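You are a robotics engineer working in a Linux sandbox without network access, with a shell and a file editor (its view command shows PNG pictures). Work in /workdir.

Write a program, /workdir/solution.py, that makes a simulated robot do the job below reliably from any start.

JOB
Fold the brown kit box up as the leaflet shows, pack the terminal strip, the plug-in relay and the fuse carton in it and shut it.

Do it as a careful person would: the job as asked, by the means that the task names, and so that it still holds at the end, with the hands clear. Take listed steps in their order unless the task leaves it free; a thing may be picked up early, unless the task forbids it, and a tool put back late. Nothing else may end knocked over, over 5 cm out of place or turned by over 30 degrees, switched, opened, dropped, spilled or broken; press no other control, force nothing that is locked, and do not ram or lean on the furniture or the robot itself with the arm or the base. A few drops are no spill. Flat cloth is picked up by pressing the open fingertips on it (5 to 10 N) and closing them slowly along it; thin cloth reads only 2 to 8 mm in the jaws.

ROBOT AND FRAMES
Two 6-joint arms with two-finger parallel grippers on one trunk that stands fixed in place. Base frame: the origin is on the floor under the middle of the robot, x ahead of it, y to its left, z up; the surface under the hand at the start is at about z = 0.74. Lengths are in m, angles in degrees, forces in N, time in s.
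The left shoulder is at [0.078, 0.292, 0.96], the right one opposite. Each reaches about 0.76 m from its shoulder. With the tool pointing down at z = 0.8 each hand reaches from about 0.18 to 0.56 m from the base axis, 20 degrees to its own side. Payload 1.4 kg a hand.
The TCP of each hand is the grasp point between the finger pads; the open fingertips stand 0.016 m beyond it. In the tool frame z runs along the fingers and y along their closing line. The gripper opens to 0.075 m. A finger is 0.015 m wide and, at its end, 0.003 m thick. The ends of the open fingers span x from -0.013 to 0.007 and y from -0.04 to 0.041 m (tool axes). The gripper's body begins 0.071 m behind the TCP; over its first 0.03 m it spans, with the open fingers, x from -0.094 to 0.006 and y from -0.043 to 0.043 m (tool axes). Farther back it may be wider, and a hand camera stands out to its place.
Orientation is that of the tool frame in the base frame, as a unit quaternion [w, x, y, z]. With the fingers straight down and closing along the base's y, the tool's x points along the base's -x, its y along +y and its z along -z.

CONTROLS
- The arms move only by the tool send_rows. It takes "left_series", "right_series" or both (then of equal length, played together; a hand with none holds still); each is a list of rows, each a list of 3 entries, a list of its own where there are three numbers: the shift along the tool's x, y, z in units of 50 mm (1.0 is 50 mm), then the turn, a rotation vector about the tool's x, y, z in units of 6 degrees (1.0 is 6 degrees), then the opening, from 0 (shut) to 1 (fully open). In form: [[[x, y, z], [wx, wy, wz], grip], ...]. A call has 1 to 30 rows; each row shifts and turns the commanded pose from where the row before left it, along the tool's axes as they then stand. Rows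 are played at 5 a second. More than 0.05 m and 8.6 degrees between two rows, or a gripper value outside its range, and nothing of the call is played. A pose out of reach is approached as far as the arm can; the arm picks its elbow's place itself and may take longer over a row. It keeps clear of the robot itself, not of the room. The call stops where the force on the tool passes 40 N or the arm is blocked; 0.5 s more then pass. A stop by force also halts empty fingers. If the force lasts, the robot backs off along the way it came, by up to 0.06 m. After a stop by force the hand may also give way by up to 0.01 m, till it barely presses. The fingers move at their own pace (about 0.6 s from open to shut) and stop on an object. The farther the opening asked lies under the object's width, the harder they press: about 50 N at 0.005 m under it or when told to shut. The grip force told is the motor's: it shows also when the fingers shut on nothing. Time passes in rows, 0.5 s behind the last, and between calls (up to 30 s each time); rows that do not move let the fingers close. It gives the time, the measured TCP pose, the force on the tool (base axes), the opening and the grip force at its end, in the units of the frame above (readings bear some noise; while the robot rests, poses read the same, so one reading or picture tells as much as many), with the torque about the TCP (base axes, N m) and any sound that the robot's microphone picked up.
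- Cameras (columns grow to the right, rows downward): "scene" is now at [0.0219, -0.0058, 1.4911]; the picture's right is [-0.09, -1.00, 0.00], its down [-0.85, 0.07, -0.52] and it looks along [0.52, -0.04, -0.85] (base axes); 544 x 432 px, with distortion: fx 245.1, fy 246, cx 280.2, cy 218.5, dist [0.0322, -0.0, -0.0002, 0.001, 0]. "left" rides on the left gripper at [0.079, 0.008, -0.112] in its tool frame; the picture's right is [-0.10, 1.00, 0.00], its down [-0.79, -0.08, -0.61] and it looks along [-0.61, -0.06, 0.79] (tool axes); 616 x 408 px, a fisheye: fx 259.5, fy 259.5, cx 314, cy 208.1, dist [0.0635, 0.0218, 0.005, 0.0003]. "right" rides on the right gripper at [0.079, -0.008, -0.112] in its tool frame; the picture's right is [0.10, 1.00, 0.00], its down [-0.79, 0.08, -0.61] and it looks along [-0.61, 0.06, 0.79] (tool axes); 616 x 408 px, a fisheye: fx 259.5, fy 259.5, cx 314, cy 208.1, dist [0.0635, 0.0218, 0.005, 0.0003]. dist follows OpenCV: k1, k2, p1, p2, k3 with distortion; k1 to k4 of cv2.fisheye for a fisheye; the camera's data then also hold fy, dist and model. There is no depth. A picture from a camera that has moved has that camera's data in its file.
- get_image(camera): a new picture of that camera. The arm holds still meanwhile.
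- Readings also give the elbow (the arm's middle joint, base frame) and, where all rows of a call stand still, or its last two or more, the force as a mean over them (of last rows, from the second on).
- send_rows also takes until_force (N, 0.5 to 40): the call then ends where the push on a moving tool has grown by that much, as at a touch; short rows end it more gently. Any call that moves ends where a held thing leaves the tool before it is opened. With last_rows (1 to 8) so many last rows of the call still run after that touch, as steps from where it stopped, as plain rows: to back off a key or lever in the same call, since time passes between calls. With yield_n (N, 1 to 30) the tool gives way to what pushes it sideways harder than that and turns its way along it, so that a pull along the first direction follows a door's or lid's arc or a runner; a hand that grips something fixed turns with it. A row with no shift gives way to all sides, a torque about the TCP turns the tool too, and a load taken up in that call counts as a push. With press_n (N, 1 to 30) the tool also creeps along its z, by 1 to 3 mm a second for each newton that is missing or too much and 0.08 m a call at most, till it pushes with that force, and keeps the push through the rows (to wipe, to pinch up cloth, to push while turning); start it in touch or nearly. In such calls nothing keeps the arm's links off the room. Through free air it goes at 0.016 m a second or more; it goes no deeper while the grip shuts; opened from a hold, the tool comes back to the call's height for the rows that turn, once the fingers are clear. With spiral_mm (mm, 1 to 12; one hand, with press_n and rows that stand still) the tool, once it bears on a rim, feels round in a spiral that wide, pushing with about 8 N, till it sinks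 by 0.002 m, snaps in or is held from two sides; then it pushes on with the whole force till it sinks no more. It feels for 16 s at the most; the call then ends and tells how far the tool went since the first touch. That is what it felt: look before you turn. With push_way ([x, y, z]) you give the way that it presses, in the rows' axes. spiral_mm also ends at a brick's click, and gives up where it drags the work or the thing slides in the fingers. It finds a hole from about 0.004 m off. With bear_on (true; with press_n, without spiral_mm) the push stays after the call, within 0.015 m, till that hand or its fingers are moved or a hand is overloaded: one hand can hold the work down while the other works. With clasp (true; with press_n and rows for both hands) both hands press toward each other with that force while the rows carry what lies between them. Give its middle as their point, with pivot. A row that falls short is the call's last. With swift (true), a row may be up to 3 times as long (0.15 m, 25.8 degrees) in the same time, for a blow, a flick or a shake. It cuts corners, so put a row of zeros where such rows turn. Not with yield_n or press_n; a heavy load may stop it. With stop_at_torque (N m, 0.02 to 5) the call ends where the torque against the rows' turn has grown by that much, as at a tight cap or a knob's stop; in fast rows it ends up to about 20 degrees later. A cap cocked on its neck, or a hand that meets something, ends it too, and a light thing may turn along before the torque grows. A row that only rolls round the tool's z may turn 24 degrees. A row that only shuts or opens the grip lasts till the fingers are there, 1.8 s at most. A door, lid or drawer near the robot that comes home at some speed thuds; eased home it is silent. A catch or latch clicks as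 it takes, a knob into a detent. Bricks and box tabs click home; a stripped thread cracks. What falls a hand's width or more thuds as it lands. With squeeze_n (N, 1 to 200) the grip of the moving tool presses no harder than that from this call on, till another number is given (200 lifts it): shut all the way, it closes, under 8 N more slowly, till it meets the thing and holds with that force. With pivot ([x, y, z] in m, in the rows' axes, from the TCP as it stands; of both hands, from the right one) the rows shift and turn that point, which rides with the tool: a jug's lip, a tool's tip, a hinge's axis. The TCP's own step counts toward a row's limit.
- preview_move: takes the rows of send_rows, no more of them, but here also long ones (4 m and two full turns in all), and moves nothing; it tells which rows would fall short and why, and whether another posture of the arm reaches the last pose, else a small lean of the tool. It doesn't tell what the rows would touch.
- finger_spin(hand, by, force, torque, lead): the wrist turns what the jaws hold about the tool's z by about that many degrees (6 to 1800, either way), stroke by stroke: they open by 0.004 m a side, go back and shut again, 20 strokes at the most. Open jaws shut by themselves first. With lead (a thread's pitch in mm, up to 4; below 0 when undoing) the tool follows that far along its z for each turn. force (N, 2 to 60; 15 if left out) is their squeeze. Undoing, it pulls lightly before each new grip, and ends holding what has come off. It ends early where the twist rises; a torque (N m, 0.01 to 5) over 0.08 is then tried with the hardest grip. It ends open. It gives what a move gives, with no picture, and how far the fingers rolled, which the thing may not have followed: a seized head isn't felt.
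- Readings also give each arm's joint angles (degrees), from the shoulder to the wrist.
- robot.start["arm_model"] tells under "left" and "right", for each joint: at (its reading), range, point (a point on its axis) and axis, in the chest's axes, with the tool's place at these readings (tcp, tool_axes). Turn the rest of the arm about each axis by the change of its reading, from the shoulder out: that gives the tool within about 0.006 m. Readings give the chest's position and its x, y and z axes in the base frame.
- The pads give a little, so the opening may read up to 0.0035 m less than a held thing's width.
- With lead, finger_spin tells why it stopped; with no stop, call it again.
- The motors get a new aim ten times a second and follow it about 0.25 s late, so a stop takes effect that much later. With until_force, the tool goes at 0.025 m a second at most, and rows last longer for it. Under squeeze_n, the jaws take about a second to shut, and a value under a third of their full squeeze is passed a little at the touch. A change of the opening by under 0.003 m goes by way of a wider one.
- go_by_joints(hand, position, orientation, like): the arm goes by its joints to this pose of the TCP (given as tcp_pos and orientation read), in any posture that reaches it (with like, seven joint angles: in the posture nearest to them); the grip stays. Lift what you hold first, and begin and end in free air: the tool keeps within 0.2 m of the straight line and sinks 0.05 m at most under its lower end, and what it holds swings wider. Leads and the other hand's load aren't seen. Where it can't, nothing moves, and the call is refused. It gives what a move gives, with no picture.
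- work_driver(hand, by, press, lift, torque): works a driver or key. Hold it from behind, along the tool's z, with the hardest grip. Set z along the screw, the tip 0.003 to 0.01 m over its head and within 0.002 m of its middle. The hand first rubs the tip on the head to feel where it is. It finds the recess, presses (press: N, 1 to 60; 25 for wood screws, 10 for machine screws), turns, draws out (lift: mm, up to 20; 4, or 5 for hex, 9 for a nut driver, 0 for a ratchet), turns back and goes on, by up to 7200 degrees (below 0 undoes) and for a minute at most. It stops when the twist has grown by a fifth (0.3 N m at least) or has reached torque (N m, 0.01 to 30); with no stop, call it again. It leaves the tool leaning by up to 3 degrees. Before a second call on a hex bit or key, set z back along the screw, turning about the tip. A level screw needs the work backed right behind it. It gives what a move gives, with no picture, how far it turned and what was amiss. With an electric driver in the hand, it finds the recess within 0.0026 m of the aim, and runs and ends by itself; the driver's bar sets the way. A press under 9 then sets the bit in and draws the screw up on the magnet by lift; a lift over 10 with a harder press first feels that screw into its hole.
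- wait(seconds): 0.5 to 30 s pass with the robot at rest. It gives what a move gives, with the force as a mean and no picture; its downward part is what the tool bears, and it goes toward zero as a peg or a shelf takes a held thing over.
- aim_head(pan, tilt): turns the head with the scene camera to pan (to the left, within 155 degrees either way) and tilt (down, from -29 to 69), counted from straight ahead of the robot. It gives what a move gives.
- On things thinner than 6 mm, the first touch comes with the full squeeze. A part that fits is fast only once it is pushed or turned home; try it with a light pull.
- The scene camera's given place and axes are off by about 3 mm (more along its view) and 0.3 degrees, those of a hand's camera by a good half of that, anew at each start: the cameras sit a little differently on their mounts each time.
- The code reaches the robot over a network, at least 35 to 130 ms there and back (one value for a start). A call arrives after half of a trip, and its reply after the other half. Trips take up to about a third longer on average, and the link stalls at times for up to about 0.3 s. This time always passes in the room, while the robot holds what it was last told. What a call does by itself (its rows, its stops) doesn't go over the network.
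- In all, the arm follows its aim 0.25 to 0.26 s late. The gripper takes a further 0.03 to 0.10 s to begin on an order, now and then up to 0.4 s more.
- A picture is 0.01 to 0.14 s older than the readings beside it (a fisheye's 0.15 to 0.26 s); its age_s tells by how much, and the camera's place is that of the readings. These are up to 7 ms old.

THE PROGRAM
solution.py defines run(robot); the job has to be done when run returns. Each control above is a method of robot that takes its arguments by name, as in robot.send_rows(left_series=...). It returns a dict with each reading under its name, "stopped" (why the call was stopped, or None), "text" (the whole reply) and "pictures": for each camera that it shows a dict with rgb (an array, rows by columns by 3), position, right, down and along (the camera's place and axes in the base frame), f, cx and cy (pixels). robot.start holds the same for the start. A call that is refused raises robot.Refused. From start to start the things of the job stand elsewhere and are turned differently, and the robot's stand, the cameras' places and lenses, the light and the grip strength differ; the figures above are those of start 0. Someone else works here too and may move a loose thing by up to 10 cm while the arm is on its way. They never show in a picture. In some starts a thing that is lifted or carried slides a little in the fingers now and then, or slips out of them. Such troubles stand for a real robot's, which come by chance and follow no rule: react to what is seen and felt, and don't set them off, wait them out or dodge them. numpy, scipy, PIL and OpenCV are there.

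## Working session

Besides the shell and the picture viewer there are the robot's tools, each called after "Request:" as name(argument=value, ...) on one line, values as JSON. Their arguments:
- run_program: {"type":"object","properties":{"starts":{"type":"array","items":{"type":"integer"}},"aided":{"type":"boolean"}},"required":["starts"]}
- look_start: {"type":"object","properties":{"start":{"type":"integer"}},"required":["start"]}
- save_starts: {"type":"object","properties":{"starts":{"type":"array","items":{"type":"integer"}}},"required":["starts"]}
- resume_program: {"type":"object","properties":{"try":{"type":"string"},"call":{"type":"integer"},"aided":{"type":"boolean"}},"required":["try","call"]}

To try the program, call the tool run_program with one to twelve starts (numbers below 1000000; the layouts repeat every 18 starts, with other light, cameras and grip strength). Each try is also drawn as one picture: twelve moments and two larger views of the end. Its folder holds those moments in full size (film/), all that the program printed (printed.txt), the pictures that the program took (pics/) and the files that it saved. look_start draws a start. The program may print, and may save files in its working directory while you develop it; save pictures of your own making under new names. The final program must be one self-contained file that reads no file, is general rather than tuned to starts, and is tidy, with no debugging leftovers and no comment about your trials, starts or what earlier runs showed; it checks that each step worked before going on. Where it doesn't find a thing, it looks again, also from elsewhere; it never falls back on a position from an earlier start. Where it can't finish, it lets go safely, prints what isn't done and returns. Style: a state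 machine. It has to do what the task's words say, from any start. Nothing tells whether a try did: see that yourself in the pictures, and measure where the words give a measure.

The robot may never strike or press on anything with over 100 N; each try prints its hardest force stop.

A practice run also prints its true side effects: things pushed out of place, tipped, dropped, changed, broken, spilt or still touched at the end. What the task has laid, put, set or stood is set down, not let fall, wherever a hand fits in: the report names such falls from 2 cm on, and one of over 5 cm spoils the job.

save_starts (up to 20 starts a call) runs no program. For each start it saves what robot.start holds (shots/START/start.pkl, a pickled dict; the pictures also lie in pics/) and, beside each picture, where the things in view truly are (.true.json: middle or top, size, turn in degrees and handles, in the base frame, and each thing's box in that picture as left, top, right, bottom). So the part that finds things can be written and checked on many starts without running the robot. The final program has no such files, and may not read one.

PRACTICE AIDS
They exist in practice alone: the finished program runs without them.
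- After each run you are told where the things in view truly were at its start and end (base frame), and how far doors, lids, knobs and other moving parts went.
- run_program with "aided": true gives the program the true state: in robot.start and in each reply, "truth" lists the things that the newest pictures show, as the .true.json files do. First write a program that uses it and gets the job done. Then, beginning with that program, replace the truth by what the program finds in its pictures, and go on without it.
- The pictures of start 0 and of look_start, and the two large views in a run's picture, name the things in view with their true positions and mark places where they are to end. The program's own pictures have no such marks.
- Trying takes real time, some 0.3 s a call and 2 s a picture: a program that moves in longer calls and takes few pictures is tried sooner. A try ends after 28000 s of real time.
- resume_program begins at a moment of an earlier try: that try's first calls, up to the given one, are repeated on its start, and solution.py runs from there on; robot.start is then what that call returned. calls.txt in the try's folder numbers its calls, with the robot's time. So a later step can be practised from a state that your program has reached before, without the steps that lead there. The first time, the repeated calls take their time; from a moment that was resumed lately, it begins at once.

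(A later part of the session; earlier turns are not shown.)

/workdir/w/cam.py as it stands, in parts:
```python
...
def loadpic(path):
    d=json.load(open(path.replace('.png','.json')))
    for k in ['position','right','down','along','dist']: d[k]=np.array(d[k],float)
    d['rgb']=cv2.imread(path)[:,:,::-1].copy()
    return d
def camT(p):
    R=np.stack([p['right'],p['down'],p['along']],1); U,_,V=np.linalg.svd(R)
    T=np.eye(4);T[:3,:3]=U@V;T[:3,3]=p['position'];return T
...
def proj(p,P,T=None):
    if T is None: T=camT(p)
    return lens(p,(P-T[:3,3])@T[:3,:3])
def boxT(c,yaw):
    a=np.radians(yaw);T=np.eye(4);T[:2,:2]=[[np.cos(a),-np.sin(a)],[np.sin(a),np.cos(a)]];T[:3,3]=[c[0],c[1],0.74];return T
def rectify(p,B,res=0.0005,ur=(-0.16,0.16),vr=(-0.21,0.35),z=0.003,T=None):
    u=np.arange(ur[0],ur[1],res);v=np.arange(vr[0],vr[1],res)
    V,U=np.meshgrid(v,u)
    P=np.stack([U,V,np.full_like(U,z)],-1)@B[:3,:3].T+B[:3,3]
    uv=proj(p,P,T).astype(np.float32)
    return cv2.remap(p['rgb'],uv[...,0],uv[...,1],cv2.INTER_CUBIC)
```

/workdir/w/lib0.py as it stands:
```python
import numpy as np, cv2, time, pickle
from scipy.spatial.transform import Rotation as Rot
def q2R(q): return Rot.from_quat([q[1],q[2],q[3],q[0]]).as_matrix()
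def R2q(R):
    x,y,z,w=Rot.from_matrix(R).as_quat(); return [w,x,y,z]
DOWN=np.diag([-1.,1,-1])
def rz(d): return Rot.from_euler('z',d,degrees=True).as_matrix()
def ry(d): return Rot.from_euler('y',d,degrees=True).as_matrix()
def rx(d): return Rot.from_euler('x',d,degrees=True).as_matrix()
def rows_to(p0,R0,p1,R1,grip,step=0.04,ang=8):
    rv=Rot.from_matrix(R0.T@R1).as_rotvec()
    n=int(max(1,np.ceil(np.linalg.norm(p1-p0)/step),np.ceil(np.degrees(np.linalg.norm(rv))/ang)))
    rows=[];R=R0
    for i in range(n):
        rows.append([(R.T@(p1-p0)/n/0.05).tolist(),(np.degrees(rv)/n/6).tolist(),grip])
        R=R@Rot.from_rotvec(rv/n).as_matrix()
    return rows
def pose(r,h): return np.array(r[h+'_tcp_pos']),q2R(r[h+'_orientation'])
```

View /workdir/w/m.png

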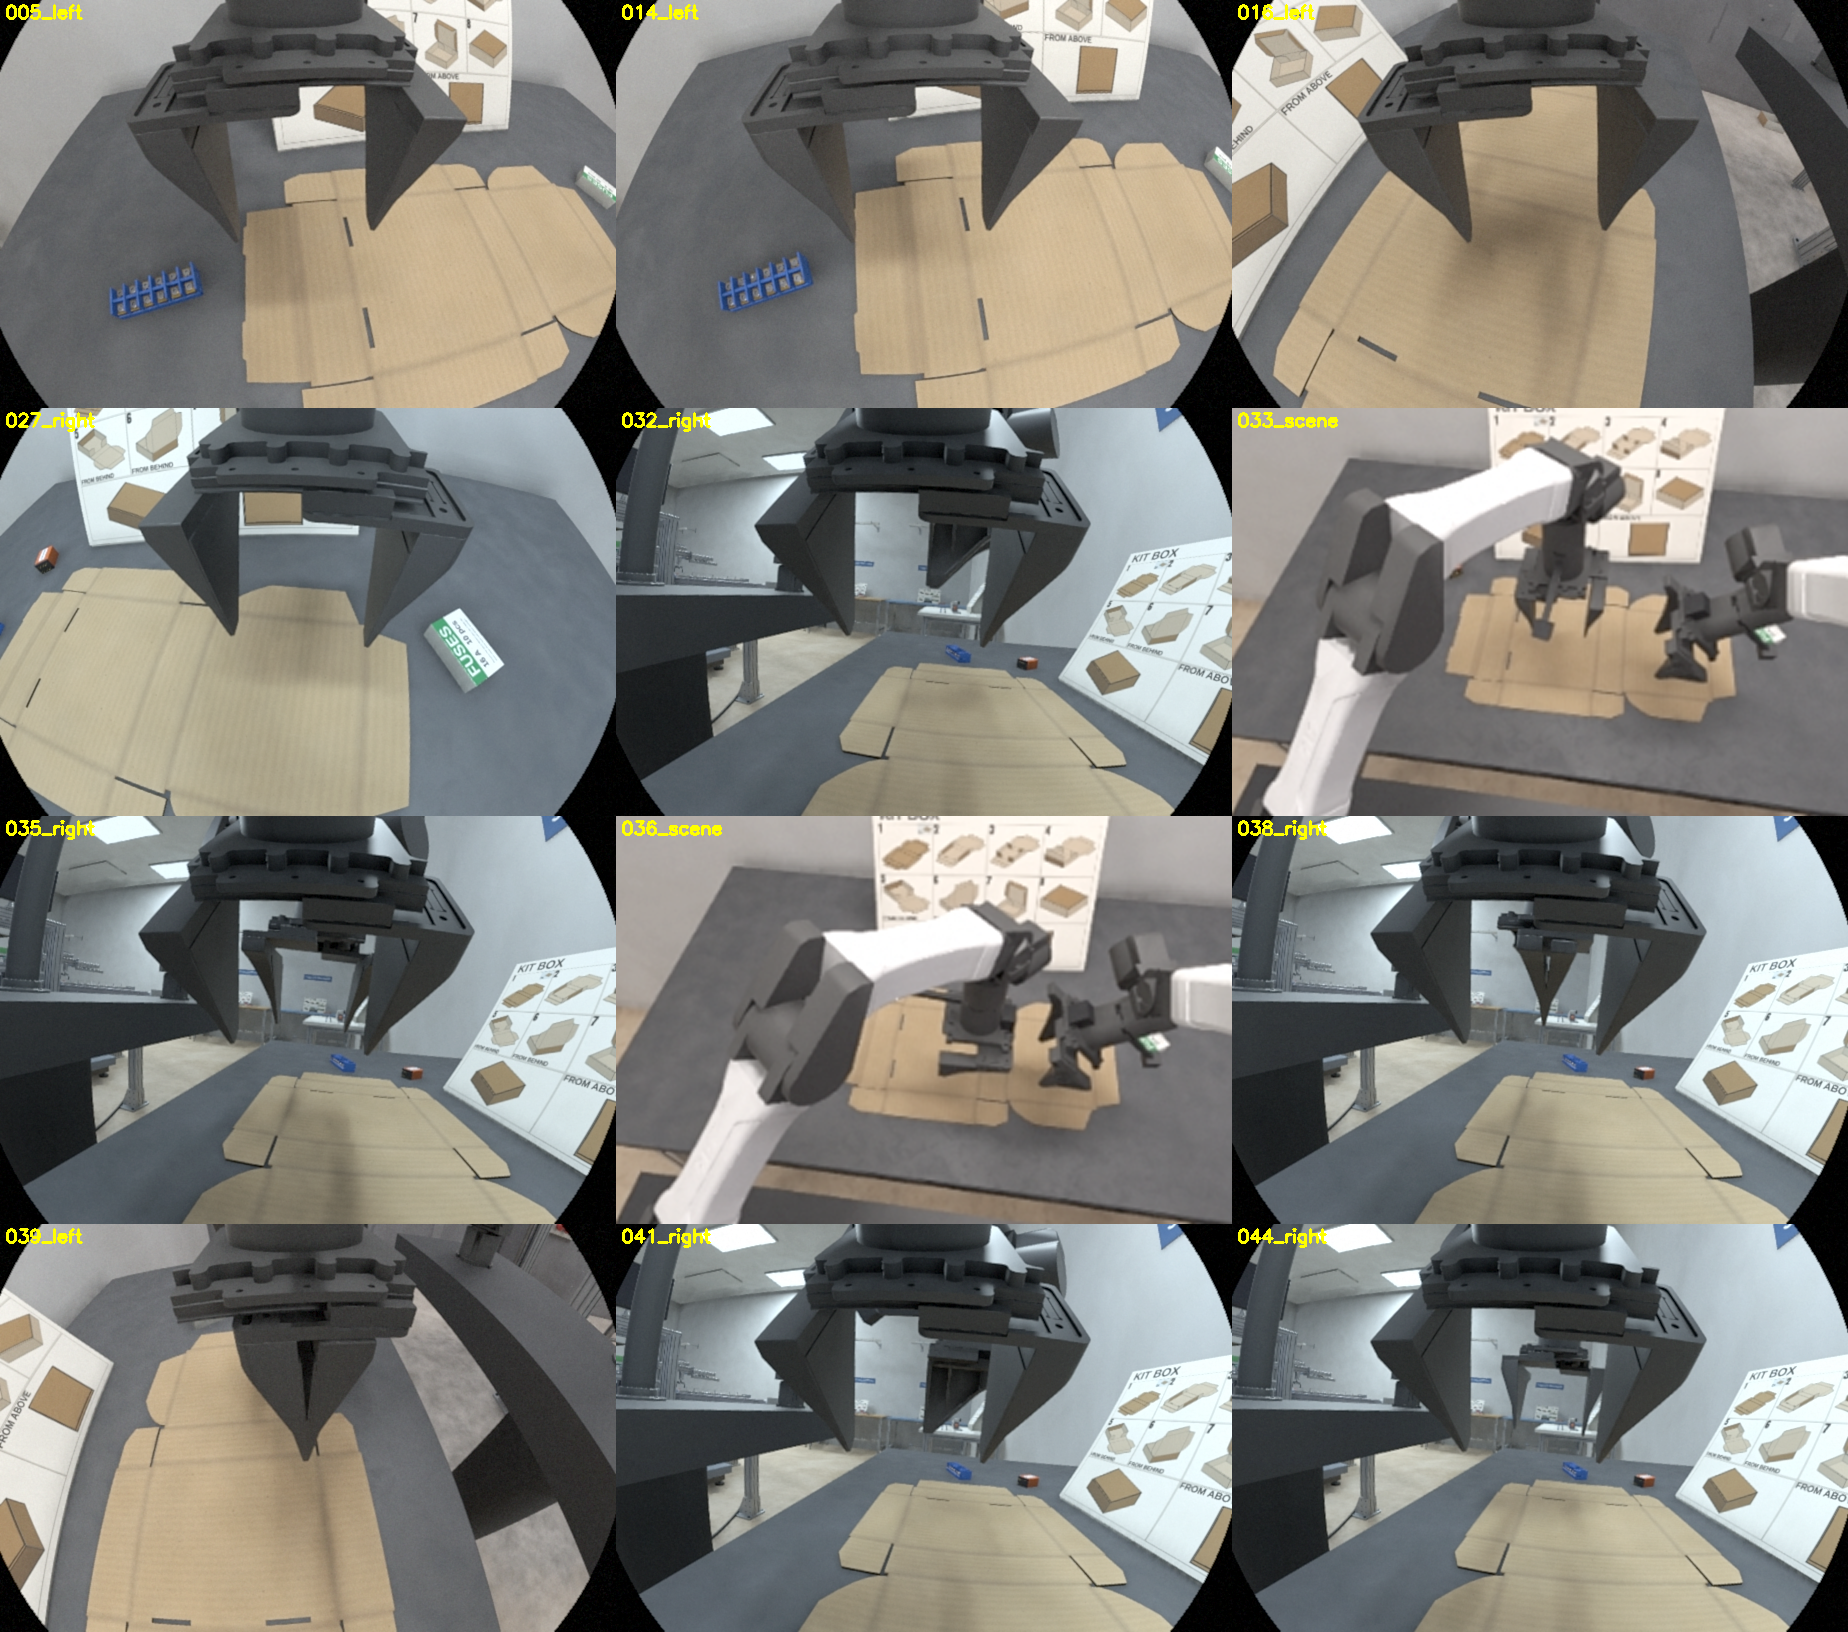

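```bash
cd /workdir; cat > w/t1.py <<'E'
import sys; sys.path.insert(0,'w')
from cam import *
B=boxT([0.4712,0.0772],-179.2)
d='runs/003_start2/pics/'
out=[]
for n in ['003_scene','005_left','027_right','020_right']:
    p=loadpic(d+n+'.png')
    im=rectify(p,B,0.0006)[:,:,::-1].copy()
    def px(u,v): return (int((v+210)/0.6*16),int((u+160)/0.6*16))
    for v in [-183,-136,-129.5,-81.5,81.5,129.5,283,322]: cv2.line(im,px(-150,v),px(150,v),(255,0,0),1,cv2.LINE_AA,4)
    for u in [-139.5,-91.5,91.5,139.5]: cv2.line(im,px(u,-200),px(u,340),(255,0,0),1,cv2.LINE_AA,4)
    out.append(im)
cv2.imwrite('w/m.png',np.vstack([np.hstack(out[:2]),np.hstack(out[2:])]))
E
python3 w/t1.py
```

```text
(no output)
```

View /workdir/w/m.png

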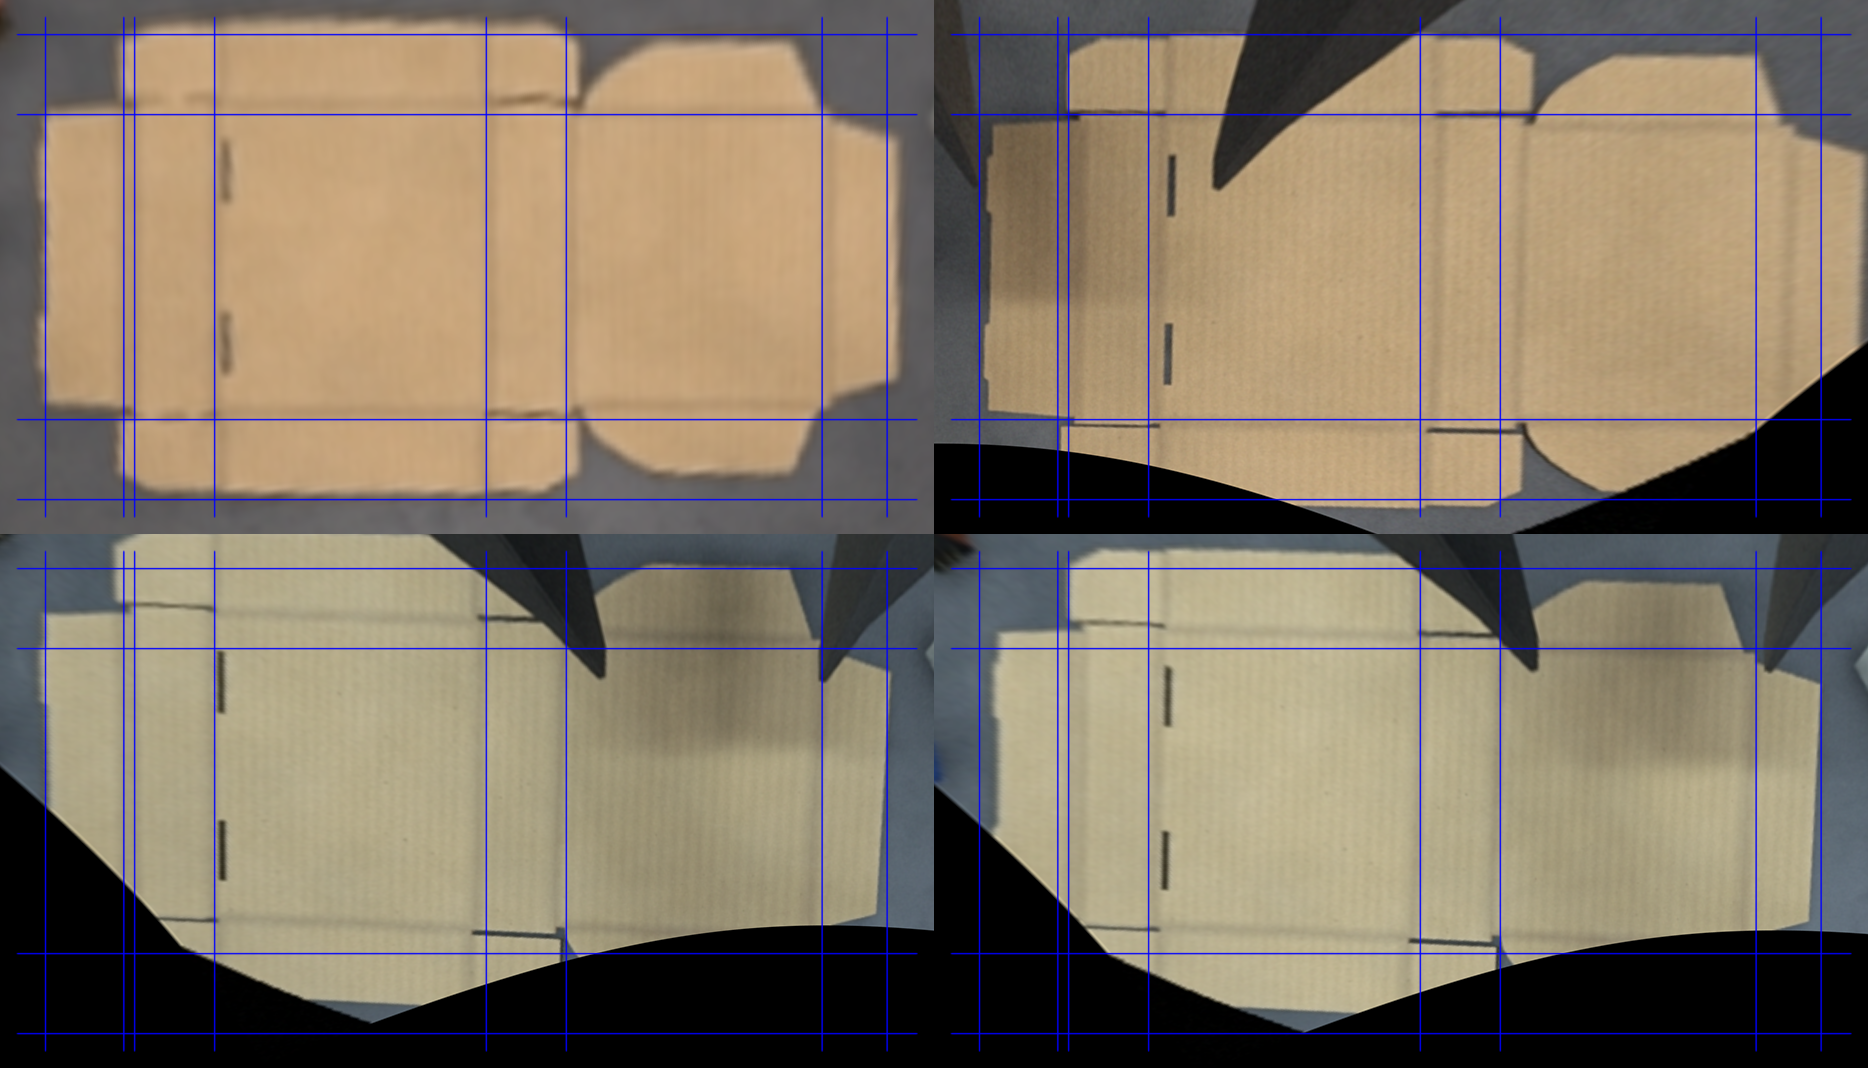

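```bash
cd /workdir; cat > w/t2.py <<'E'
import json,numpy as np
D=[]
for i in range(18):
    T={}
    for c in ['scene','left','right']:
        for x in json.load(open(f'/workdir/shots/{i}/pics/000_{c}.true.json'))['things']: T[x['name']]=x
    P={}
    for n,x in T.items():
        if 'pivot' in x:
            n=n[14:];P[n+' c']=x['centre'][:2];P[n+' p']=x['pivot'][:2]
    P['base']=T['brown kit box']['centre'][:2]
    yaw=T['brown kit box']['yaw']
    if abs(yaw)<90: yaw+=180
    D.append((P,yaw))
poses=[(np.array(P['base']),np.radians(y)) for P,y in D]
for it in range(30):
    M={}
    for (P,_),(c,a) in zip(D,poses):
        R=np.array([[np.cos(a),-np.sin(a)],[np.sin(a),np.cos(a)]])
        for n,p in P.items(): M.setdefault(n,[]).append(R.T@(np.array(p)-c))
    M={n:np.mean(v,0) for n,v in M.items()}
    for n in M:
        if 'right' in n:
            m=(M[n]+M[n.replace('right','left')]*[-1,1])/2;M[n]=m;M[n.replace('right','left')]=m*[-1,1]
        elif 'left' not in n: M[n][0]=0
    b=M['base'].copy(); M={n:v-b for n,v in M.items()}
    new=[]
    for P,_ in D:
        A=np.array([M[n] for n in P]);B=np.array([P[n] for n in P]);a0,b0=A.mean(0),B.mean(0)
        H=(A-a0).T@(B-b0);a=np.arctan2(H[0,1]-H[1,0],H[0,0]+H[1,1]);R=np.array([[np.cos(a),-np.sin(a)],[np.sin(a),np.cos(a)]])
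        new.append((b0-R@a0,a))
    poses=new
for n in sorted(M):
    if 'left' not in n: print(n,np.round(M[n]*1000,2))
out=[[*np.round(c,5).tolist(),round(np.degrees(a),2)] for c,a in poses]
print(out); json.dump(out,open('w/poses.json','w'))
E
python3 w/t2.py; cat shots/4/pics/000_scene.true.json | head -c 600
```

```text
back wall c [  0.   105.82]
back wall p [ 0.   81.59]
base [0. 0.]
front wall c [   0.   -105.79]
front wall p [  0.   -81.45]
inner wall c [   0.  -160.2]
inner wall p [   0.   -136.33]
lid c [  0.   206.25]
lid flap c [  0.  302.3]
lid flap p [  0.   282.71]
lid p [  0.   129.72]
right back ear c [115.43 105.12]
right back ear p [116.34  78.18]
right front ear c [ 115.42 -107.49]
right front ear p [116.26 -78.13]
right lid wing c [105.38 209.39]
right lid wing p [ 87.   206.46]
right side c [1.1564e+02 1.0000e-01]
right side p [ 9.141e+01 -2.000e-02]
wall top c [   0.   -133.18]
wall top p [   0.   -129.57]
[[0.4313, 0.05403, np.float64(-157.32)], [0.37563, 0.07263, np.float64(-178.75)], [0.47133, 0.07733, np.float64(-179.28)], [0.35836, 0.10095, np.float64(147.82)], [0.35017, 0.09161, np.float64(-26.35)], [0.3152, 0.06305, np.float64(149.07)], [0.3751, 0.14073, np.float64(148.46)], [0.29676, 0.09765, np.float64(-179.75)], [0.49397, 0.10007, np.float64(-171.94)], [0.34847, -0.07226, np.float64(-150.26)], [0.31501, 0.09895, np.float64(169.83)], [0.44436, 0.13393, np.float64(-178.51)], [0.31318, -0.00554, np.float64(156.99)], [0.35672, 0.02901, np.float64(-148.11)], [0.47125, -0.02118, np.float64(178.28)], [0.40661, 0.04285, np.float64(-146.15)], [0.35393, 0.14707, np.float64(-175.32)], [0.47425, -0.14256, np.float64(-25.18)]]
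{"time_s": 0.0, "things": [{"name": "brown kit box", "centre": [0.35, 0.092, 0.741], "size": [0.183, 0.163, 0.003], "yaw": -26.0, "tilt": 0, "foot_top_z": [0.74, 0.743], "box": [239, 193, 303, 253]}, {"name": "terminal strip", "centre": [0.462, 0.495, 0.75], "size": [0.09, 0.028, 0.021], "yaw": 166.0, "tilt": 0, "foot_top_z": [0.74, 0.761], "box": [166, 174, 179, 193]}, {"name": "brown kit box inside", "top": [0.351, 0.093, 0.743], "size": [0.156, 0.126], "yaw": -26.0}, {"name": "plug-in relay", "centre": [0.303, 0.435, 0.75], "size": [0.046, 0.028, 0.021], "yaw": 138.0, "tilt": 0, "foot_top_z
```

```bash
cd /workdir; cat > w/ba.py <<'E'
import sys,glob; sys.path.insert(0,'w')
from cam import *
from scipy.optimize import least_squares
from scipy.spatial.transform import Rotation as Rot
from scipy.ndimage import map_coordinates,gaussian_filter
poses=json.load(open('w/poses.json'))
par=dict(su=139.8,eu=138.5,fv=-136.5,bv=131.5,ec=17,ecu=128,iu0=88.5,iu1=85,iv=-182,tv=-184.5,t0=35,t1=68,w0=133,wa=177,wu=127,wb=260,w1=275,f0=84,f1=73,f2=322,s0=33,s1=69,sv0=-77,sv1=-73,m1u=105,m1v=143,m2u=118,m2v=159)
names=list(par)
def edges(x):
    p=dict(zip(names,x));g=lambda k:p[k]
    ch=[[(0,p['iv']),(p['t0']-2,p['iv'])],[(p['t0']+2,p['tv']),(p['t1']-2,p['tv'])],[(p['t1']+2,p['iv']),(p['iu1'],p['iv']),(p['iu0'],-138)],
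     [(95,p['fv']),(p['ecu'],p['fv']),(p['eu'],p['fv']+p['ec']),(p['eu'],-80)],[(p['su'],-77),(p['su'],77)],
     [(p['eu'],80),(p['eu'],p['bv']-p['ec']),(p['ecu'],p['bv']),(105,p['bv'])],
     [(p['m1u'],p['m1v']),(p['m2u'],p['m2v']),(p['wu'],p['wa']),(p['wu'],p['wb']),(89,p['w1'])],[(p['f0'],284),(p['f1'],p['f2']),(0,p['f2'])],
     [(p['s1'],p['sv0']),(p['s0'],p['sv0'])],[(p['s0'],p['sv1']),(p['s1'],p['sv1'])]]
    S=[]
    for c in ch:
        for a,b in zip(c[:-1],c[1:]):
            S.append((a,b)); S.append(((-b[0],b[1]),(-a[0],a[1])))
    return np.array(S)
S0=edges(np.array(list(par.values()),float))
cnt=np.maximum(2,(np.linalg.norm(S0[:,1]-S0[:,0],axis=1)/5).astype(int))
si=np.concatenate([[i]*n for i,n in enumerate(cnt)]);st=np.concatenate([0.12+0.76*(np.arange(n)+.5)/n for n in cnt])
def pts(x):
    S=edges(x);d=S[si,1]-S[si,0];P=S[si,0]+st[:,None]*d;d/=np.linalg.norm(d,axis=1)[:,None]
    z=np.full((len(P),1),2.8)
    return np.hstack([P,z])/1000,np.hstack([d[:,1:],-d[:,:1],z*0])
def corr(T,d):
    T=T.copy();T[:3,:3]=T[:3,:3]@Rot.from_rotvec(d[:3]).as_matrix();T[:3,3]+=d[3:];return T
def measure(p,T,P,N,rng):
    uv=proj(p,P,T);t=proj(p,P+np.cross([0,0,1],N)*1e-3,T)-uv;n=np.stack([t[:,1],-t[:,0]],1);n/=np.linalg.norm(n,axis=1)[:,None]
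    n*=np.sign(np.sum(n*(proj(p,P+N*1e-3,T)-uv),1))[:,None]
    s=np.arange(-rng-1,rng+1.01,0.25);Q=uv[:,None]+s[None,:,None]*n[:,None]
    I=map_coordinates(p['g'],[Q[...,1],Q[...,0]],order=1,mode='nearest')
    G=I[:,:-4]-I[:,4:];k=np.argmax(G*np.exp(-.5*(s[2:-2]/rng/1.2)**2),1);r=np.arange(len(k));g=G[r,k]
    k=np.clip(k,2,G.shape[1]-3);a,b,c=G[r,k-2],G[r,k],G[r,k+2];off=s[2:-2][k]+0.5*np.clip(0.5*(a-c)/np.minimum(a-2*b+c,-1e-6),-1,1)
    ok=(g>8)&(map_coordinates(p['ok'],[uv[:,1],uv[:,0]],order=0)>0)
    return uv+off[:,None]*n,n,ok
views=[]
fs=[(f,2) for f in sorted(glob.glob('runs/003*/pics/0[012]*t.png'))]+[('runs/002_start0/pics/005_left.png',0)]+[(f'shots/{i}/pics/000_right.png',i) for i in [0,1,5,7,8,12,13,14,15]]
for f,i in fs:
    p=loadpic(f);im=p['rgb'].astype(float);p['g']=gaussian_filter(im[...,0],0.6)
    m=np.zeros((408,616),np.uint8);cv2.circle(m,(314,208),295,1,-1);m[:4]=0;m[275:]=0
    poly=np.array([[[130,290],[235,160],[262,160],[262,290]],[[365,290],[365,165],[390,165],[495,290]]])
    cv2.fillPoly(m,poly,0);p['ok']=m
    T=np.linalg.inv(boxT(poses[i][:2],poses[i][2]))@camT(p)
    views.append(dict(p=p,T=T,d=np.zeros(6),f=f))
x=np.array(list(par.values()),float);x0=x.copy()
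pr=np.array([.06]*3+[.01]*3)
for v in views:
    P,N=pts(x)
    for rng in [22,16,10,6,4,3]:
        q,n,ok=measure(v['p'],corr(v['T'],v['d']),P,N,rng)
        f=lambda d:np.r_[np.sum((proj(v['p'],P,corr(v['T'],d))-q)*n,1)[ok],d/pr*rng/4]
        v['d']=least_squares(f,v['d'],loss='cauchy',f_scale=rng/4).x
for it in range(4):
    P,N=pts(x);M=[measure(v['p'],corr(v['T'],v['d']),P,N,3) for v in views]
    def f(z):
        P,N=pts(z[:len(x)]);D=z[len(x):].reshape(-1,6)
        zz=dict(zip(names,z))
        R=[(z[:len(x)]-x0)/8,[(zz['f2']-321.9)*1,(zz['su']-139.85)*1,(zz['tv']+184.1)*1]]
        for v,d,(q,n,ok) in zip(views,D,M): R+=[np.sum((proj(v['p'],P,corr(v['T'],d))-q)*n,1)[ok],d/pr*.3]
        return np.concatenate(R)
    r=least_squares(f,np.r_[x,np.concatenate([v['d'] for v in views])],loss='soft_l1',f_scale=.3,x_scale='jac',max_nfev=12)
    x=r.x[:len(x)]
    for v,d in zip(views,r.x[len(x):].reshape(-1,6)): v['d']=d
    print(np.median(abs(r.fun)),dict(zip(names,np.round(x,1).tolist())))
for v in views:
    T=corr(v['T'],v['d']);Rt=np.array([[-.1,1,0],[-.79,-.08,-.61],[-.61,-.06,.79]]) ; tcp=Rt@-np.array([.079,.008,-.112])
    print(v['f'][-26:],np.round(np.degrees(v['T'][:3,:3]@v['d'][:3]),1),np.round(v['d'][3:]*1000,1),'tcp',np.round(((T-v['T'])[:3]@np.r_[tcp,1])*1000,1))
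# mosaic
acc=0;w=0
for v in views[1:]:
    if 'shots' in v['f'] or '000_' in v['f']: continue
    T=corr(v['T'],v['d']);p=dict(v['p']);im=rectify(p,np.eye(4),0.0003,(-.15,.15),(-.195,.335),.0028,T).astype(float)
    p['rgb']=p['ok'].astype(np.float32);m=rectify(p,np.eye(4),0.0003,(-.15,.15),(-.195,.335),.0028,T)>.9
    U,V=np.meshgrid(np.arange(-.15,.15,.0003),np.arange(-.195,.335,.0003),indexing='ij')
    ww=m/((U-T[0,3])**2+(V-T[1,3])**2+T[2,3]**2)**5
    acc=acc+im*ww[...,None];w=w+ww
acc=acc+acc[::-1];w=w+w[::-1]
im=np.clip(acc/(w[...,None]+1e-9),0,255).astype(np.uint8)[:,:,::-1].copy()[500:]
for a,b in edges(x):
    for c in (a,b): cv2.circle(im,(int((c[1]+195)/.3),int((c[0])/.3)),2,(0,0,255),-1)
for vv in range(-180,330,20): cv2.putText(im,str(vv),(int((vv+195)/.3),15),0,.4,(255,0,0)); cv2.line(im,(int((vv+195)/.3),0),(int((vv+195)/.3),25),(255,0,0))
cv2.imwrite('w/m.png',im)
E
time python3 w/ba.py
```

```text
0.1109471710027786 {'su': 139.5, 'eu': 137.6, 'fv': -138.2, 'bv': 133.1, 'ec': 19.9, 'ecu': 127.4, 'iu0': 88.7, 'iu1': 85.8, 'iv': -182.5, 'tv': -185.5, 't0': 35.2, 't1': 68.1, 'w0': 133.0, 'wa': 179.0, 'wu': 127.2, 'wb': 259.9, 'w1': 274.9, 'f0': 82.0, 'f1': 71.0, 'f2': 321.8, 's0': 33.0, 's1': 69.0, 'sv0': -77.4, 'sv1': -72.8, 'm1u': 104.7, 'm1v': 143.4, 'm2u': 116.6, 'm2v': 158.8}
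0.09490562834678967 {'su': 139.0, 'eu': 137.1, 'fv': -137.2, 'bv': 134.1, 'ec': 20.1, 'ecu': 127.1, 'iu0': 88.4, 'iu1': 85.6, 'iv': -181.4, 'tv': -184.4, 't0': 35.0, 't1': 68.0, 'w0': 133.0, 'wa': 179.8, 'wu': 126.5, 'wb': 260.4, 'w1': 275.1, 'f0': 81.5, 'f1': 70.3, 'f2': 321.9, 's0': 32.8, 's1': 68.9, 'sv0': -76.4, 'sv1': -71.8, 'm1u': 103.9, 'm1v': 144.0, 'm2u': 115.7, 'm2v': 159.0}
0.09737963051101353 {'su': 138.9, 'eu': 137.1, 'fv': -137.2, 'bv': 134.1, 'ec': 20.0, 'ecu': 127.1, 'iu0': 88.4, 'iu1': 85.6, 'iv': -181.4, 'tv': -184.4, 't0': 34.9, 't1': 68.0, 'w0': 133.0, 'wa': 179.7, 'wu': 126.5, 'wb': 260.4, 'w1': 275.1, 'f0': 81.6, 'f1': 70.3, 'f2': 321.9, 's0': 33.0, 's1': 69.0, 'sv0': -76.4, 'sv1': -71.8, 'm1u': 103.8, 'm1v': 143.9, 'm2u': 115.3, 'm2v': 158.2}
0.09922706519491041 {'su': 138.9, 'eu': 137.1, 'fv': -137.2, 'bv': 134.1, 'ec': 20.0, 'ecu': 127.1, 'iu0': 88.4, 'iu1': 85.6, 'iv': -181.4, 'tv': -184.4, 't0': 34.9, 't1': 68.0, 'w0': 133.0, 'wa': 179.7, 'wu': 126.5, 'wb': 260.5, 'w1': 275.1, 'f0': 81.6, 'f1': 70.3, 'f2': 321.9, 's0': 33.0, 's1': 69.0, 'sv0': -76.4, 'sv1': -71.8, 'm1u': 103.7, 'm1v': 144.0, 'm2u': 115.0, 'm2v': 157.9}
3_start2/pics/000_left.png [-1.2 -0.4  0.9] [-2.8  2.  -0.4] tcp [-2.1 -1.6 -1.1]
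_start2/pics/000_right.png [-0.3 -1.6  2.5] [-4.8  8.8 -0.3] tcp [-1.1  4.7 -2.5]
3_start2/pics/005_left.png [-1.1 -0.5  0.9] [-3.4  1.   0.3] tcp [-2.6 -2.5 -0.5]
3_start2/pics/007_left.png [-1.4 -0.4  0.6] [-2.8  3.7 -1.2] tcp [-2.1  0.  -1.8]
3_start2/pics/009_left.png [-1.4 -0.3  0.6] [-2.8  3.2 -0.7] tcp [-2.3 -0.6 -1.2]
3_start2/pics/012_left.png [-1.4 -0.3  0.7] [-3.4  2.3 -0.8] tcp [-2.8 -1.5 -1.3]
3_start2/pics/014_left.png [-1.5 -0.3  0.8] [-3.1  2.  -1.1] tcp [-2.5 -1.9 -1.6]
3_start2/pics/016_left.png [-1.8 -0.3  1.7] [-2.1  1.5 -0.7] tcp [-3.6 -2.5 -3.2]
_start2/pics/020_right.png [-1.1 -1.2  2.4] [-3.3 11.1  0.3] tcp [-0.5  5.6 -1.1]
_start2/pics/022_right.png [-0.4 -3.2  2.7] [ 2.9 10.5  3.1] tcp [ 9.6  5.9 -1.3]
_start2/pics/024_right.png [-1.1 -1.2  2.6] [-2.4  8.8 -0.9] tcp [ 0.5  3.1 -2.4]
_start2/pics/027_right.png [-0.9 -2.2  2.5] [-2.   9.5 -2.4] tcp [ 3.   4.5 -5.1]
2_start0/pics/005_left.png [-1.4 -1.1  2.9] [-5.7  5.9 -1.2] tcp [-5.5 -0.6 -3.4]
shots/0/pics/000_right.png [ 0.5 -2.3  0.6] [-2.1  7.5  3. ] tcp [2.3 7.6 0.2]
shots/1/pics/000_right.png [ 0.9 -0.9  0.1] [-3.4  0.8  0.2] tcp [-1.5  2.5 -1.2]
shots/5/pics/000_right.png [-2.6  2.7  0.1] [10.6  0.4 -7.1] tcp [ 5.4 -4.6 -1.8]
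shots/7/pics/000_right.png [-2.1  1.8  4.5] [ 5.3  3.2 -6.5] tcp [ 2.8 -7.1 -3.4]
shots/8/pics/000_right.png [1.5 0.  2.8] [ 2.   5.4 -0. ] tcp [1.8 4.3 0.1]
hots/12/pics/000_right.png [4.8 0.1 4.8] [-15.    4.4   1. ] tcp [-12.    7.9  -2. ]
hots/13/pics/000_right.png [ 1.6  0.6 -0.3] [-1.  -3.4 -4.5] tcp [-2.1 -0.1 -2.7]
hots/14/pics/000_right.png [-0.3 -0.9 -3.3] [-0.6 -1.3  2. ] tcp [0.6 2.7 0.8]
hots/15/pics/000_right.png [ 1.3 -1.2  2.5] [-0.4  4.6 -1.9] tcp [ 0.3  4.2 -2.5]
real	0m27.409s
user	0m26.028s
sys	0m7.405s
```

View /workdir/w/m.png

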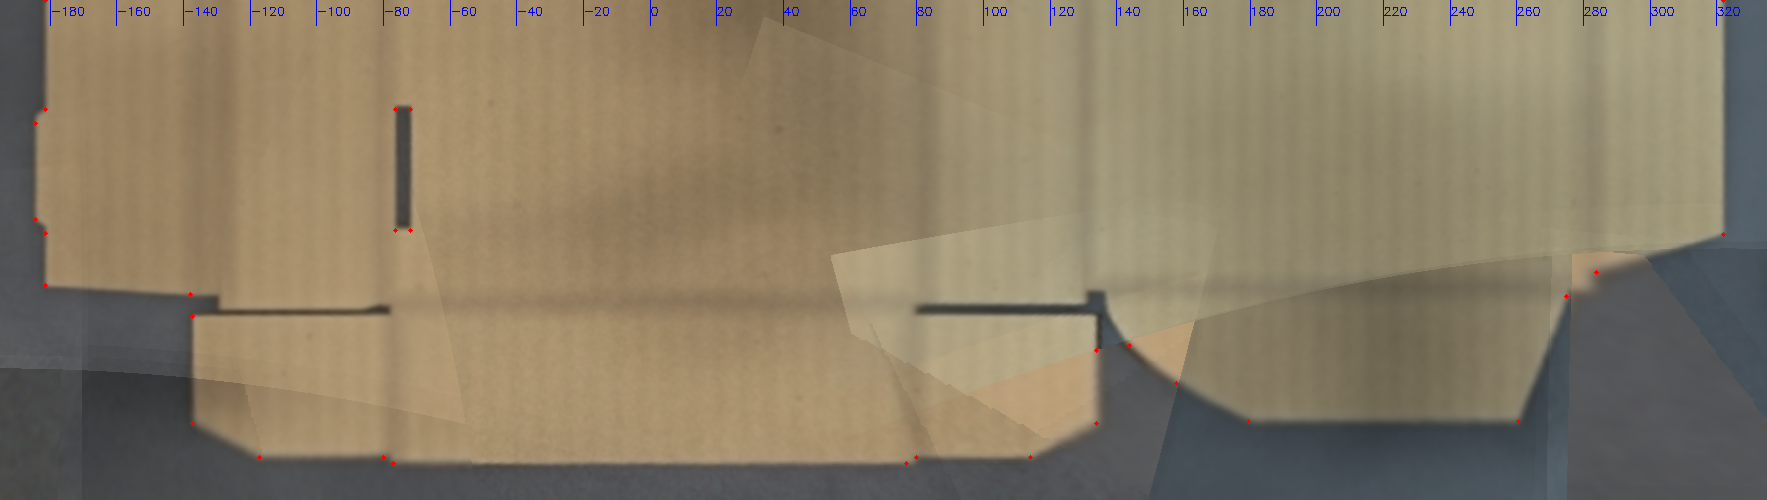

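```bash
cd /workdir; cat > w/cal_exp.py <<'E'
def run(robot):
    r=robot.start
    log=[]
    def go(h,p,R,g=1,**k):
        nonlocal r
        p0,R0=pose(r,h)
        rows=rows_to(p0,R0,np.array(p,float),R,g)
        for i in range(0,len(rows),30):
            r=robot.send_rows(**{h+'_series':rows[i:i+30]},**k)
        show(h,p,R)
    def show(h,p,R):
        p1,R1=pose(r,h)
        print(h,r['time'],r['stopped'],np.round((p1-p)*1000,1),np.round(np.degrees(Rot.from_matrix(R1@R.T).as_rotvec()),1),r[h+'_force'],r[h+'_joint angles'])
    def pic(h):
        x=robot.get_image(camera=h); log.append((h,{k:v for k,v in r.items() if k!='pictures'},x))
    b=[t for t in r['truth'] if t['name']=='brown kit box'][0]; c=np.array(b['centre']); c[2]=0.74
    go('right',[0.30,-0.40,0.95],DOWN)
    go('left',[0.30,0.45,0.95],DOWN)
    pic('scene')
    rng=np.random.default_rng(1)
    for h,s in (('left',1),('right',-1)):
        for i in range(16):
            p=c+[rng.uniform(-.08,.10),rng.uniform(-.12,.10),rng.uniform(.06,.10)]
            R=rx(-s*rng.uniform(0,35)*(i%2))@ry(-rng.uniform(0,25)*(i%3==0))@rz(-s*rng.uniform(-30,110))@DOWN
            go(h,p,R)
            if i%4==0: pic(h)
            r=robot.wait(seconds=0.5); show(h,p,R); pic(h)
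        go(h,[0.30,0.45*s,0.95],DOWN)
    h='right'; p=c+[0,0,0.04]
    go(h,p+[0,0,0.05],DOWN,0); go(h,p,DOWN,0)
    for k in range(3):
        r=robot.send_rows(right_series=[[[0,0,0],[0,0,0],0]]*2); show(h,p,DOWN)
    for k in range(22):
        p=p-[0,0,.002]; r=robot.send_rows(right_series=[[[0,0,.04],[0,0,0],0]]); show(h,p,DOWN)
    for k in range(3):
        r=robot.send_rows(right_series=[[[0,0,0],[0,0,0],0]]*2); show(h,p,DOWN)
    pickle.dump((robot.start,log),open('log.pkl','wb'))
E
cat w/lib0.py w/cal_exp.py > solution.py
```

```text
(no output)
```

Request:
run_program(starts=[1], aided=true)

```text
start 1: the program ran to its end; ended at 135 s after 139 calls; force stops 0; side effects: kit box is still touched; picture: runs/004_start1/film.png
truly, at the start (base frame, m): brown kit box middle [0.376, 0.073, 0.741], turned -179.0 degrees; terminal strip middle [0.473, 0.29, 0.75], turned 171.0 degrees; brown kit box inside top [0.376, 0.071, 0.743], turned -179.0 degrees; plug-in relay middle [0.428, 0.355, 0.75], turned -50.0 degrees; fuse carton middle [0.4, -0.413, 0.75], turned -79.0 degrees; brown kit box right back ear middle [0.263, -0.035, 0.741], turned to 0.0 degrees (shut 90.0, open 0.0); brown kit box right lid wing middle [0.275, -0.139, 0.741], turned to 0.0 degrees (shut 90.0, open 0.0); brown kit box back wall middle [0.378, -0.033, 0.741], turned to -0.0 degrees (shut 90.0, open 0.0); brown kit box lid middle [0.38, -0.134, 0.741], turned to 0.0 degrees (shut 90.0, open 0.0); brown kit box right side middle [0.26, 0.07, 0.741], turned to 0.0 degrees (shut 90.0, open 0.0); brown kit box lid flap middle [0.382, -0.23, 0.741], turned to 0.0 degrees (shut 90.0, open 0.0); brown kit box left lid wing middle [0.486, -0.134, 0.741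], turned to 0.0 degrees (shut 90.0, open 0.0); brown kit box left back ear middle [0.493, -0.03, 0.741], turned to 0.0 degrees (shut 90.0, open 0.0); brown kit box right front ear middle [0.258, 0.178, 0.741], turned to -0.0 degrees (shut 90.0, open 0.0); brown kit box left side middle [0.491, 0.075, 0.741], turned to 0.0 degrees (shut 90.0, open 0.0); brown kit box front wall middle [0.373, 0.178, 0.741], turned to -0.0 degrees (shut 90.0, open 0.0)
truly, at the end (base frame, m): brown kit box middle [0.376, 0.073, 0.741], turned -179.0 degrees; terminal strip middle [0.473, 0.29, 0.75], turned 171.0 degrees; brown kit box inside top [0.376, 0.071, 0.743], turned -179.0 degrees; plug-in relay middle [0.428, 0.355, 0.75], turned -50.0 degrees; fuse carton middle [0.4, -0.413, 0.75], turned -79.0 degrees; brown kit box back wall middle [0.378, -0.033, 0.741], turned to 0.0 degrees (shut 90.0, open 0.0); brown kit box left side middle [0.491, 0.075, 0.741], turned to 0.0 degrees (shut 90.0, open 0.0); brown kit box front wall middle [0.373, 0.178, 0.741], turned to 0.0 degrees (shut 90.0, open 0.0); brown kit box right side middle [0.26, 0.07, 0.741], turned to 0.0 degrees (shut 90.0, open 0.0); brown kit box wall top middle [0.373, 0.206, 0.742], turned to -0.0 degrees (shut 90.0, open 0.0); brown kit box left back ear middle [0.493, -0.03, 0.741], turned to 0.0 degrees (shut 90.0, open 0.0); brown kit box right back ear middle [0.263, -0.035, 0.741], turned to 0.0 degrees (shut 90.0, open 0.0); brown kit box left front ear middle [0.489, 0.183, 0.742], turned to -0.0 degrees (shut 90.0, open 0.0); brown kit box right front ear middle [0.258, 0.178, 0.742], turned to -0.0 degrees (shut 90.0, open 0.0); brown kit box inner wall middle [0.372, 0.233, 0.742], turned to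 -0.0 degrees (shut 90.0, open 0.0); brown kit box lid middle [0.38, -0.134, 0.741], turned to -0.0 degrees (shut 90.0, open 0.0)
truly, parts that move: brown kit box right back ear turns from 90 (shut) to 0 (open) degrees: 0 at the start, 0 to 0 on the way, 0 at the end; brown kit box right lid wing turns from 90 (shut) to 0 (open) degrees: 0 at the start, 0 to 0 on the way, 0 at the end; brown kit box back wall turns from 90 (shut) to 0 (open) degrees: -0 at the start, -0 to -0 on the way, 0 at the end; brown kit box lid turns from 90 (shut) to 0 (open) degrees: 0 at the start, 0 to 0 on the way, -0 at the end; brown kit box right side turns from 90 (shut) to 0 (open) degrees: 0 at the start, 0 to 0 on the way, 0 at the end; brown kit box lid flap turns from 90 (shut) to 0 (open) degrees: 0 at the start, 0 to 0 on the way, 0 at the end; brown kit box left lid wing turns from 90 (shut) to 0 (open) degrees: 0 at the start, 0 to 0 on the way, 0 at the end; brown kit box left back ear turns from 90 (shut) to 0 (open) degrees: 0 at the start, 0 to 0 on the way, 0 at the end
ight 116.2 None [1.4 2.  5. ] [-0.1 -0.3  0.1] [0.6, 0.7, 0.6] [46.1, 70.8, 0.0, 39.2, 69.9, 90.3, 46.1]
right 117.0 None [1.6 2.1 6.2] [ 0.  -0.5  0.1] [0.1, 0.2, 1.1] [46.2, 70.8, 0.0, 39.3, 69.6, 90.3, 46.1]
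right 117.8 None [-0.1  0.5  3.3] [-0.2 -0.1  0.1] [0.4, 0.5, -0.2] [46.2, 70.8, 0.0, 40.4, 68.9, 90.3, 46.1]
right 118.6 None [0.2 1.  5. ] [-0.2 -0.2  0.1] [-0.8, -1.3, 1.3] [46.2, 70.9, 0.0, 40.4, 68.7, 90.3, 46.1]
right 119.4 None [0.3 1.3 3.7] [-0.2 -0.2  0.1] [2.2, 1.5, 0.7] [46.2, 71.2, 0.0, 40.5, 68.4, 90.3, 46.1]
right 120.2 None [-0.4  0.5  2.8] [-0.3 -0.1  0.1] [-3.7, -2.3, 0.9] [46.2, 71.3, 0.0, 41.0, 67.9, 90.3, 46.1]
right 121.1 None [0.5 1.7 4.8] [-0.1 -0.3  0.1] [-0.7, -0.1, 1.4] [46.2, 71.3, 0.0, 41.0, 67.6, 90.3, 46.1]
right 121.9 None [1.3 2.5 6.1] [ 0.1 -0.5  0.1] [0.7, 0.2, 0.7] [46.2, 71.3, 0.0, 41.0, 67.3, 90.3, 46.1]
right 122.7 None [0.7 1.9 5.8] [ 0.  -0.3  0.1] [-1.0, 0.0, -0.1] [46.2, 71.5, 0.0, 41.3, 66.9, 90.3, 46.1]
right 123.5 None [0.2 1.8 6. ] [-0.2 -0.3  0.1] [-1.8, -1.7, 2.0] [46.2, 71.6, 0.0, 41.4, 66.9, 90.3, 46.1]
right 124.6 None [0.3 2.  7.8] [-0.1 -0.3  0.1] [0.4, -0.5, 3.0] [46.2, 71.7, 0.0, 41.3, 66.9, 90.3, 46.1]
right 125.4 None [0.3 2.  9.8] [-0.1 -0.3  0.1] [1.8, -0.2, 1.4] [46.2, 71.7, 0.0, 41.3, 66.9, 90.3, 46.1]
right 126.2 None [ 0.3  2.  11.7] [-0.1 -0.3  0.1] [0.2, -0.1, 4.0] [46.2, 71.7, 0.0, 41.3, 66.9, 90.3, 46.1]
right 127.0 None [ 0.3  2.1 13.5] [-0.1 -0.3  0.1] [1.5, 0.1, 4.9] [46.2, 71.7, 0.0, 41.3, 66.8, 90.3, 46.1]
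right 127.8 None [ 0.6  1.9 15.3] [-0.1 -0.3  0.1] [0.1, -0.8, 5.2] [46.2, 71.7, 0.0, 41.3, 66.8, 90.3, 46.1]
right 128.7 None [ 0.6  1.9 17.2] [-0.1 -0.3  0.1] [0.0, 0.8, 5.6] [46.2, 71.8, 0.0, 41.3, 66.8, 90.3, 46.1]
right 129.5 None [ 0.8  1.9 19.1] [-0.1 -0.3  0.1] [2.3, 2.3, 7.3] [46.2, 71.8, 0.0, 41.3, 66.8, 90.3, 46.1]
right 130.3 None [ 0.6  1.9 20.9] [-0.1 -0.3  0.1] [0.9, -1.1, 7.2] [46.2, 71.7, 0.0, 41.4, 66.7, 90.3, 46.1]
right 131.1 None [ 0.2  1.9 22.6] [-0.1 -0.3  0.1] [-3.2, -1.9, 7.9] [46.2, 71.7, 0.0, 41.5, 66.7, 90.3, 46.2]
right 131.9 None [ 0.3  2.  24.7] [-0.1 -0.3  0.1] [-0.7, -1.6, 8.1] [46.2, 71.7, 0.0, 41.5, 66.6, 90.3, 46.2]
right 132.9 None [ 0.3  2.  24.7] [-0.1 -0.3  0.1] [0.0, -1.4, 9.0] [46.2, 71.7, 0.0, 41.5, 66.7, 90.3, 46.2]
right 133.9 None [ 0.3  2.  24.7] [-0.1 -0.3  0.1] [0.3, -0.8, 8.3] [46.2, 71.7, 0.0, 41.5, 66.7, 90.3, 46.2]
right 135.0 None [ 0.3  2.  24.7] [-0.1 -0.3  0.1] [-0.7, -1.4, 8.3] [46.2, 71.7, 0.0, 41.5, 66.7, 90.3, 46.2]
```

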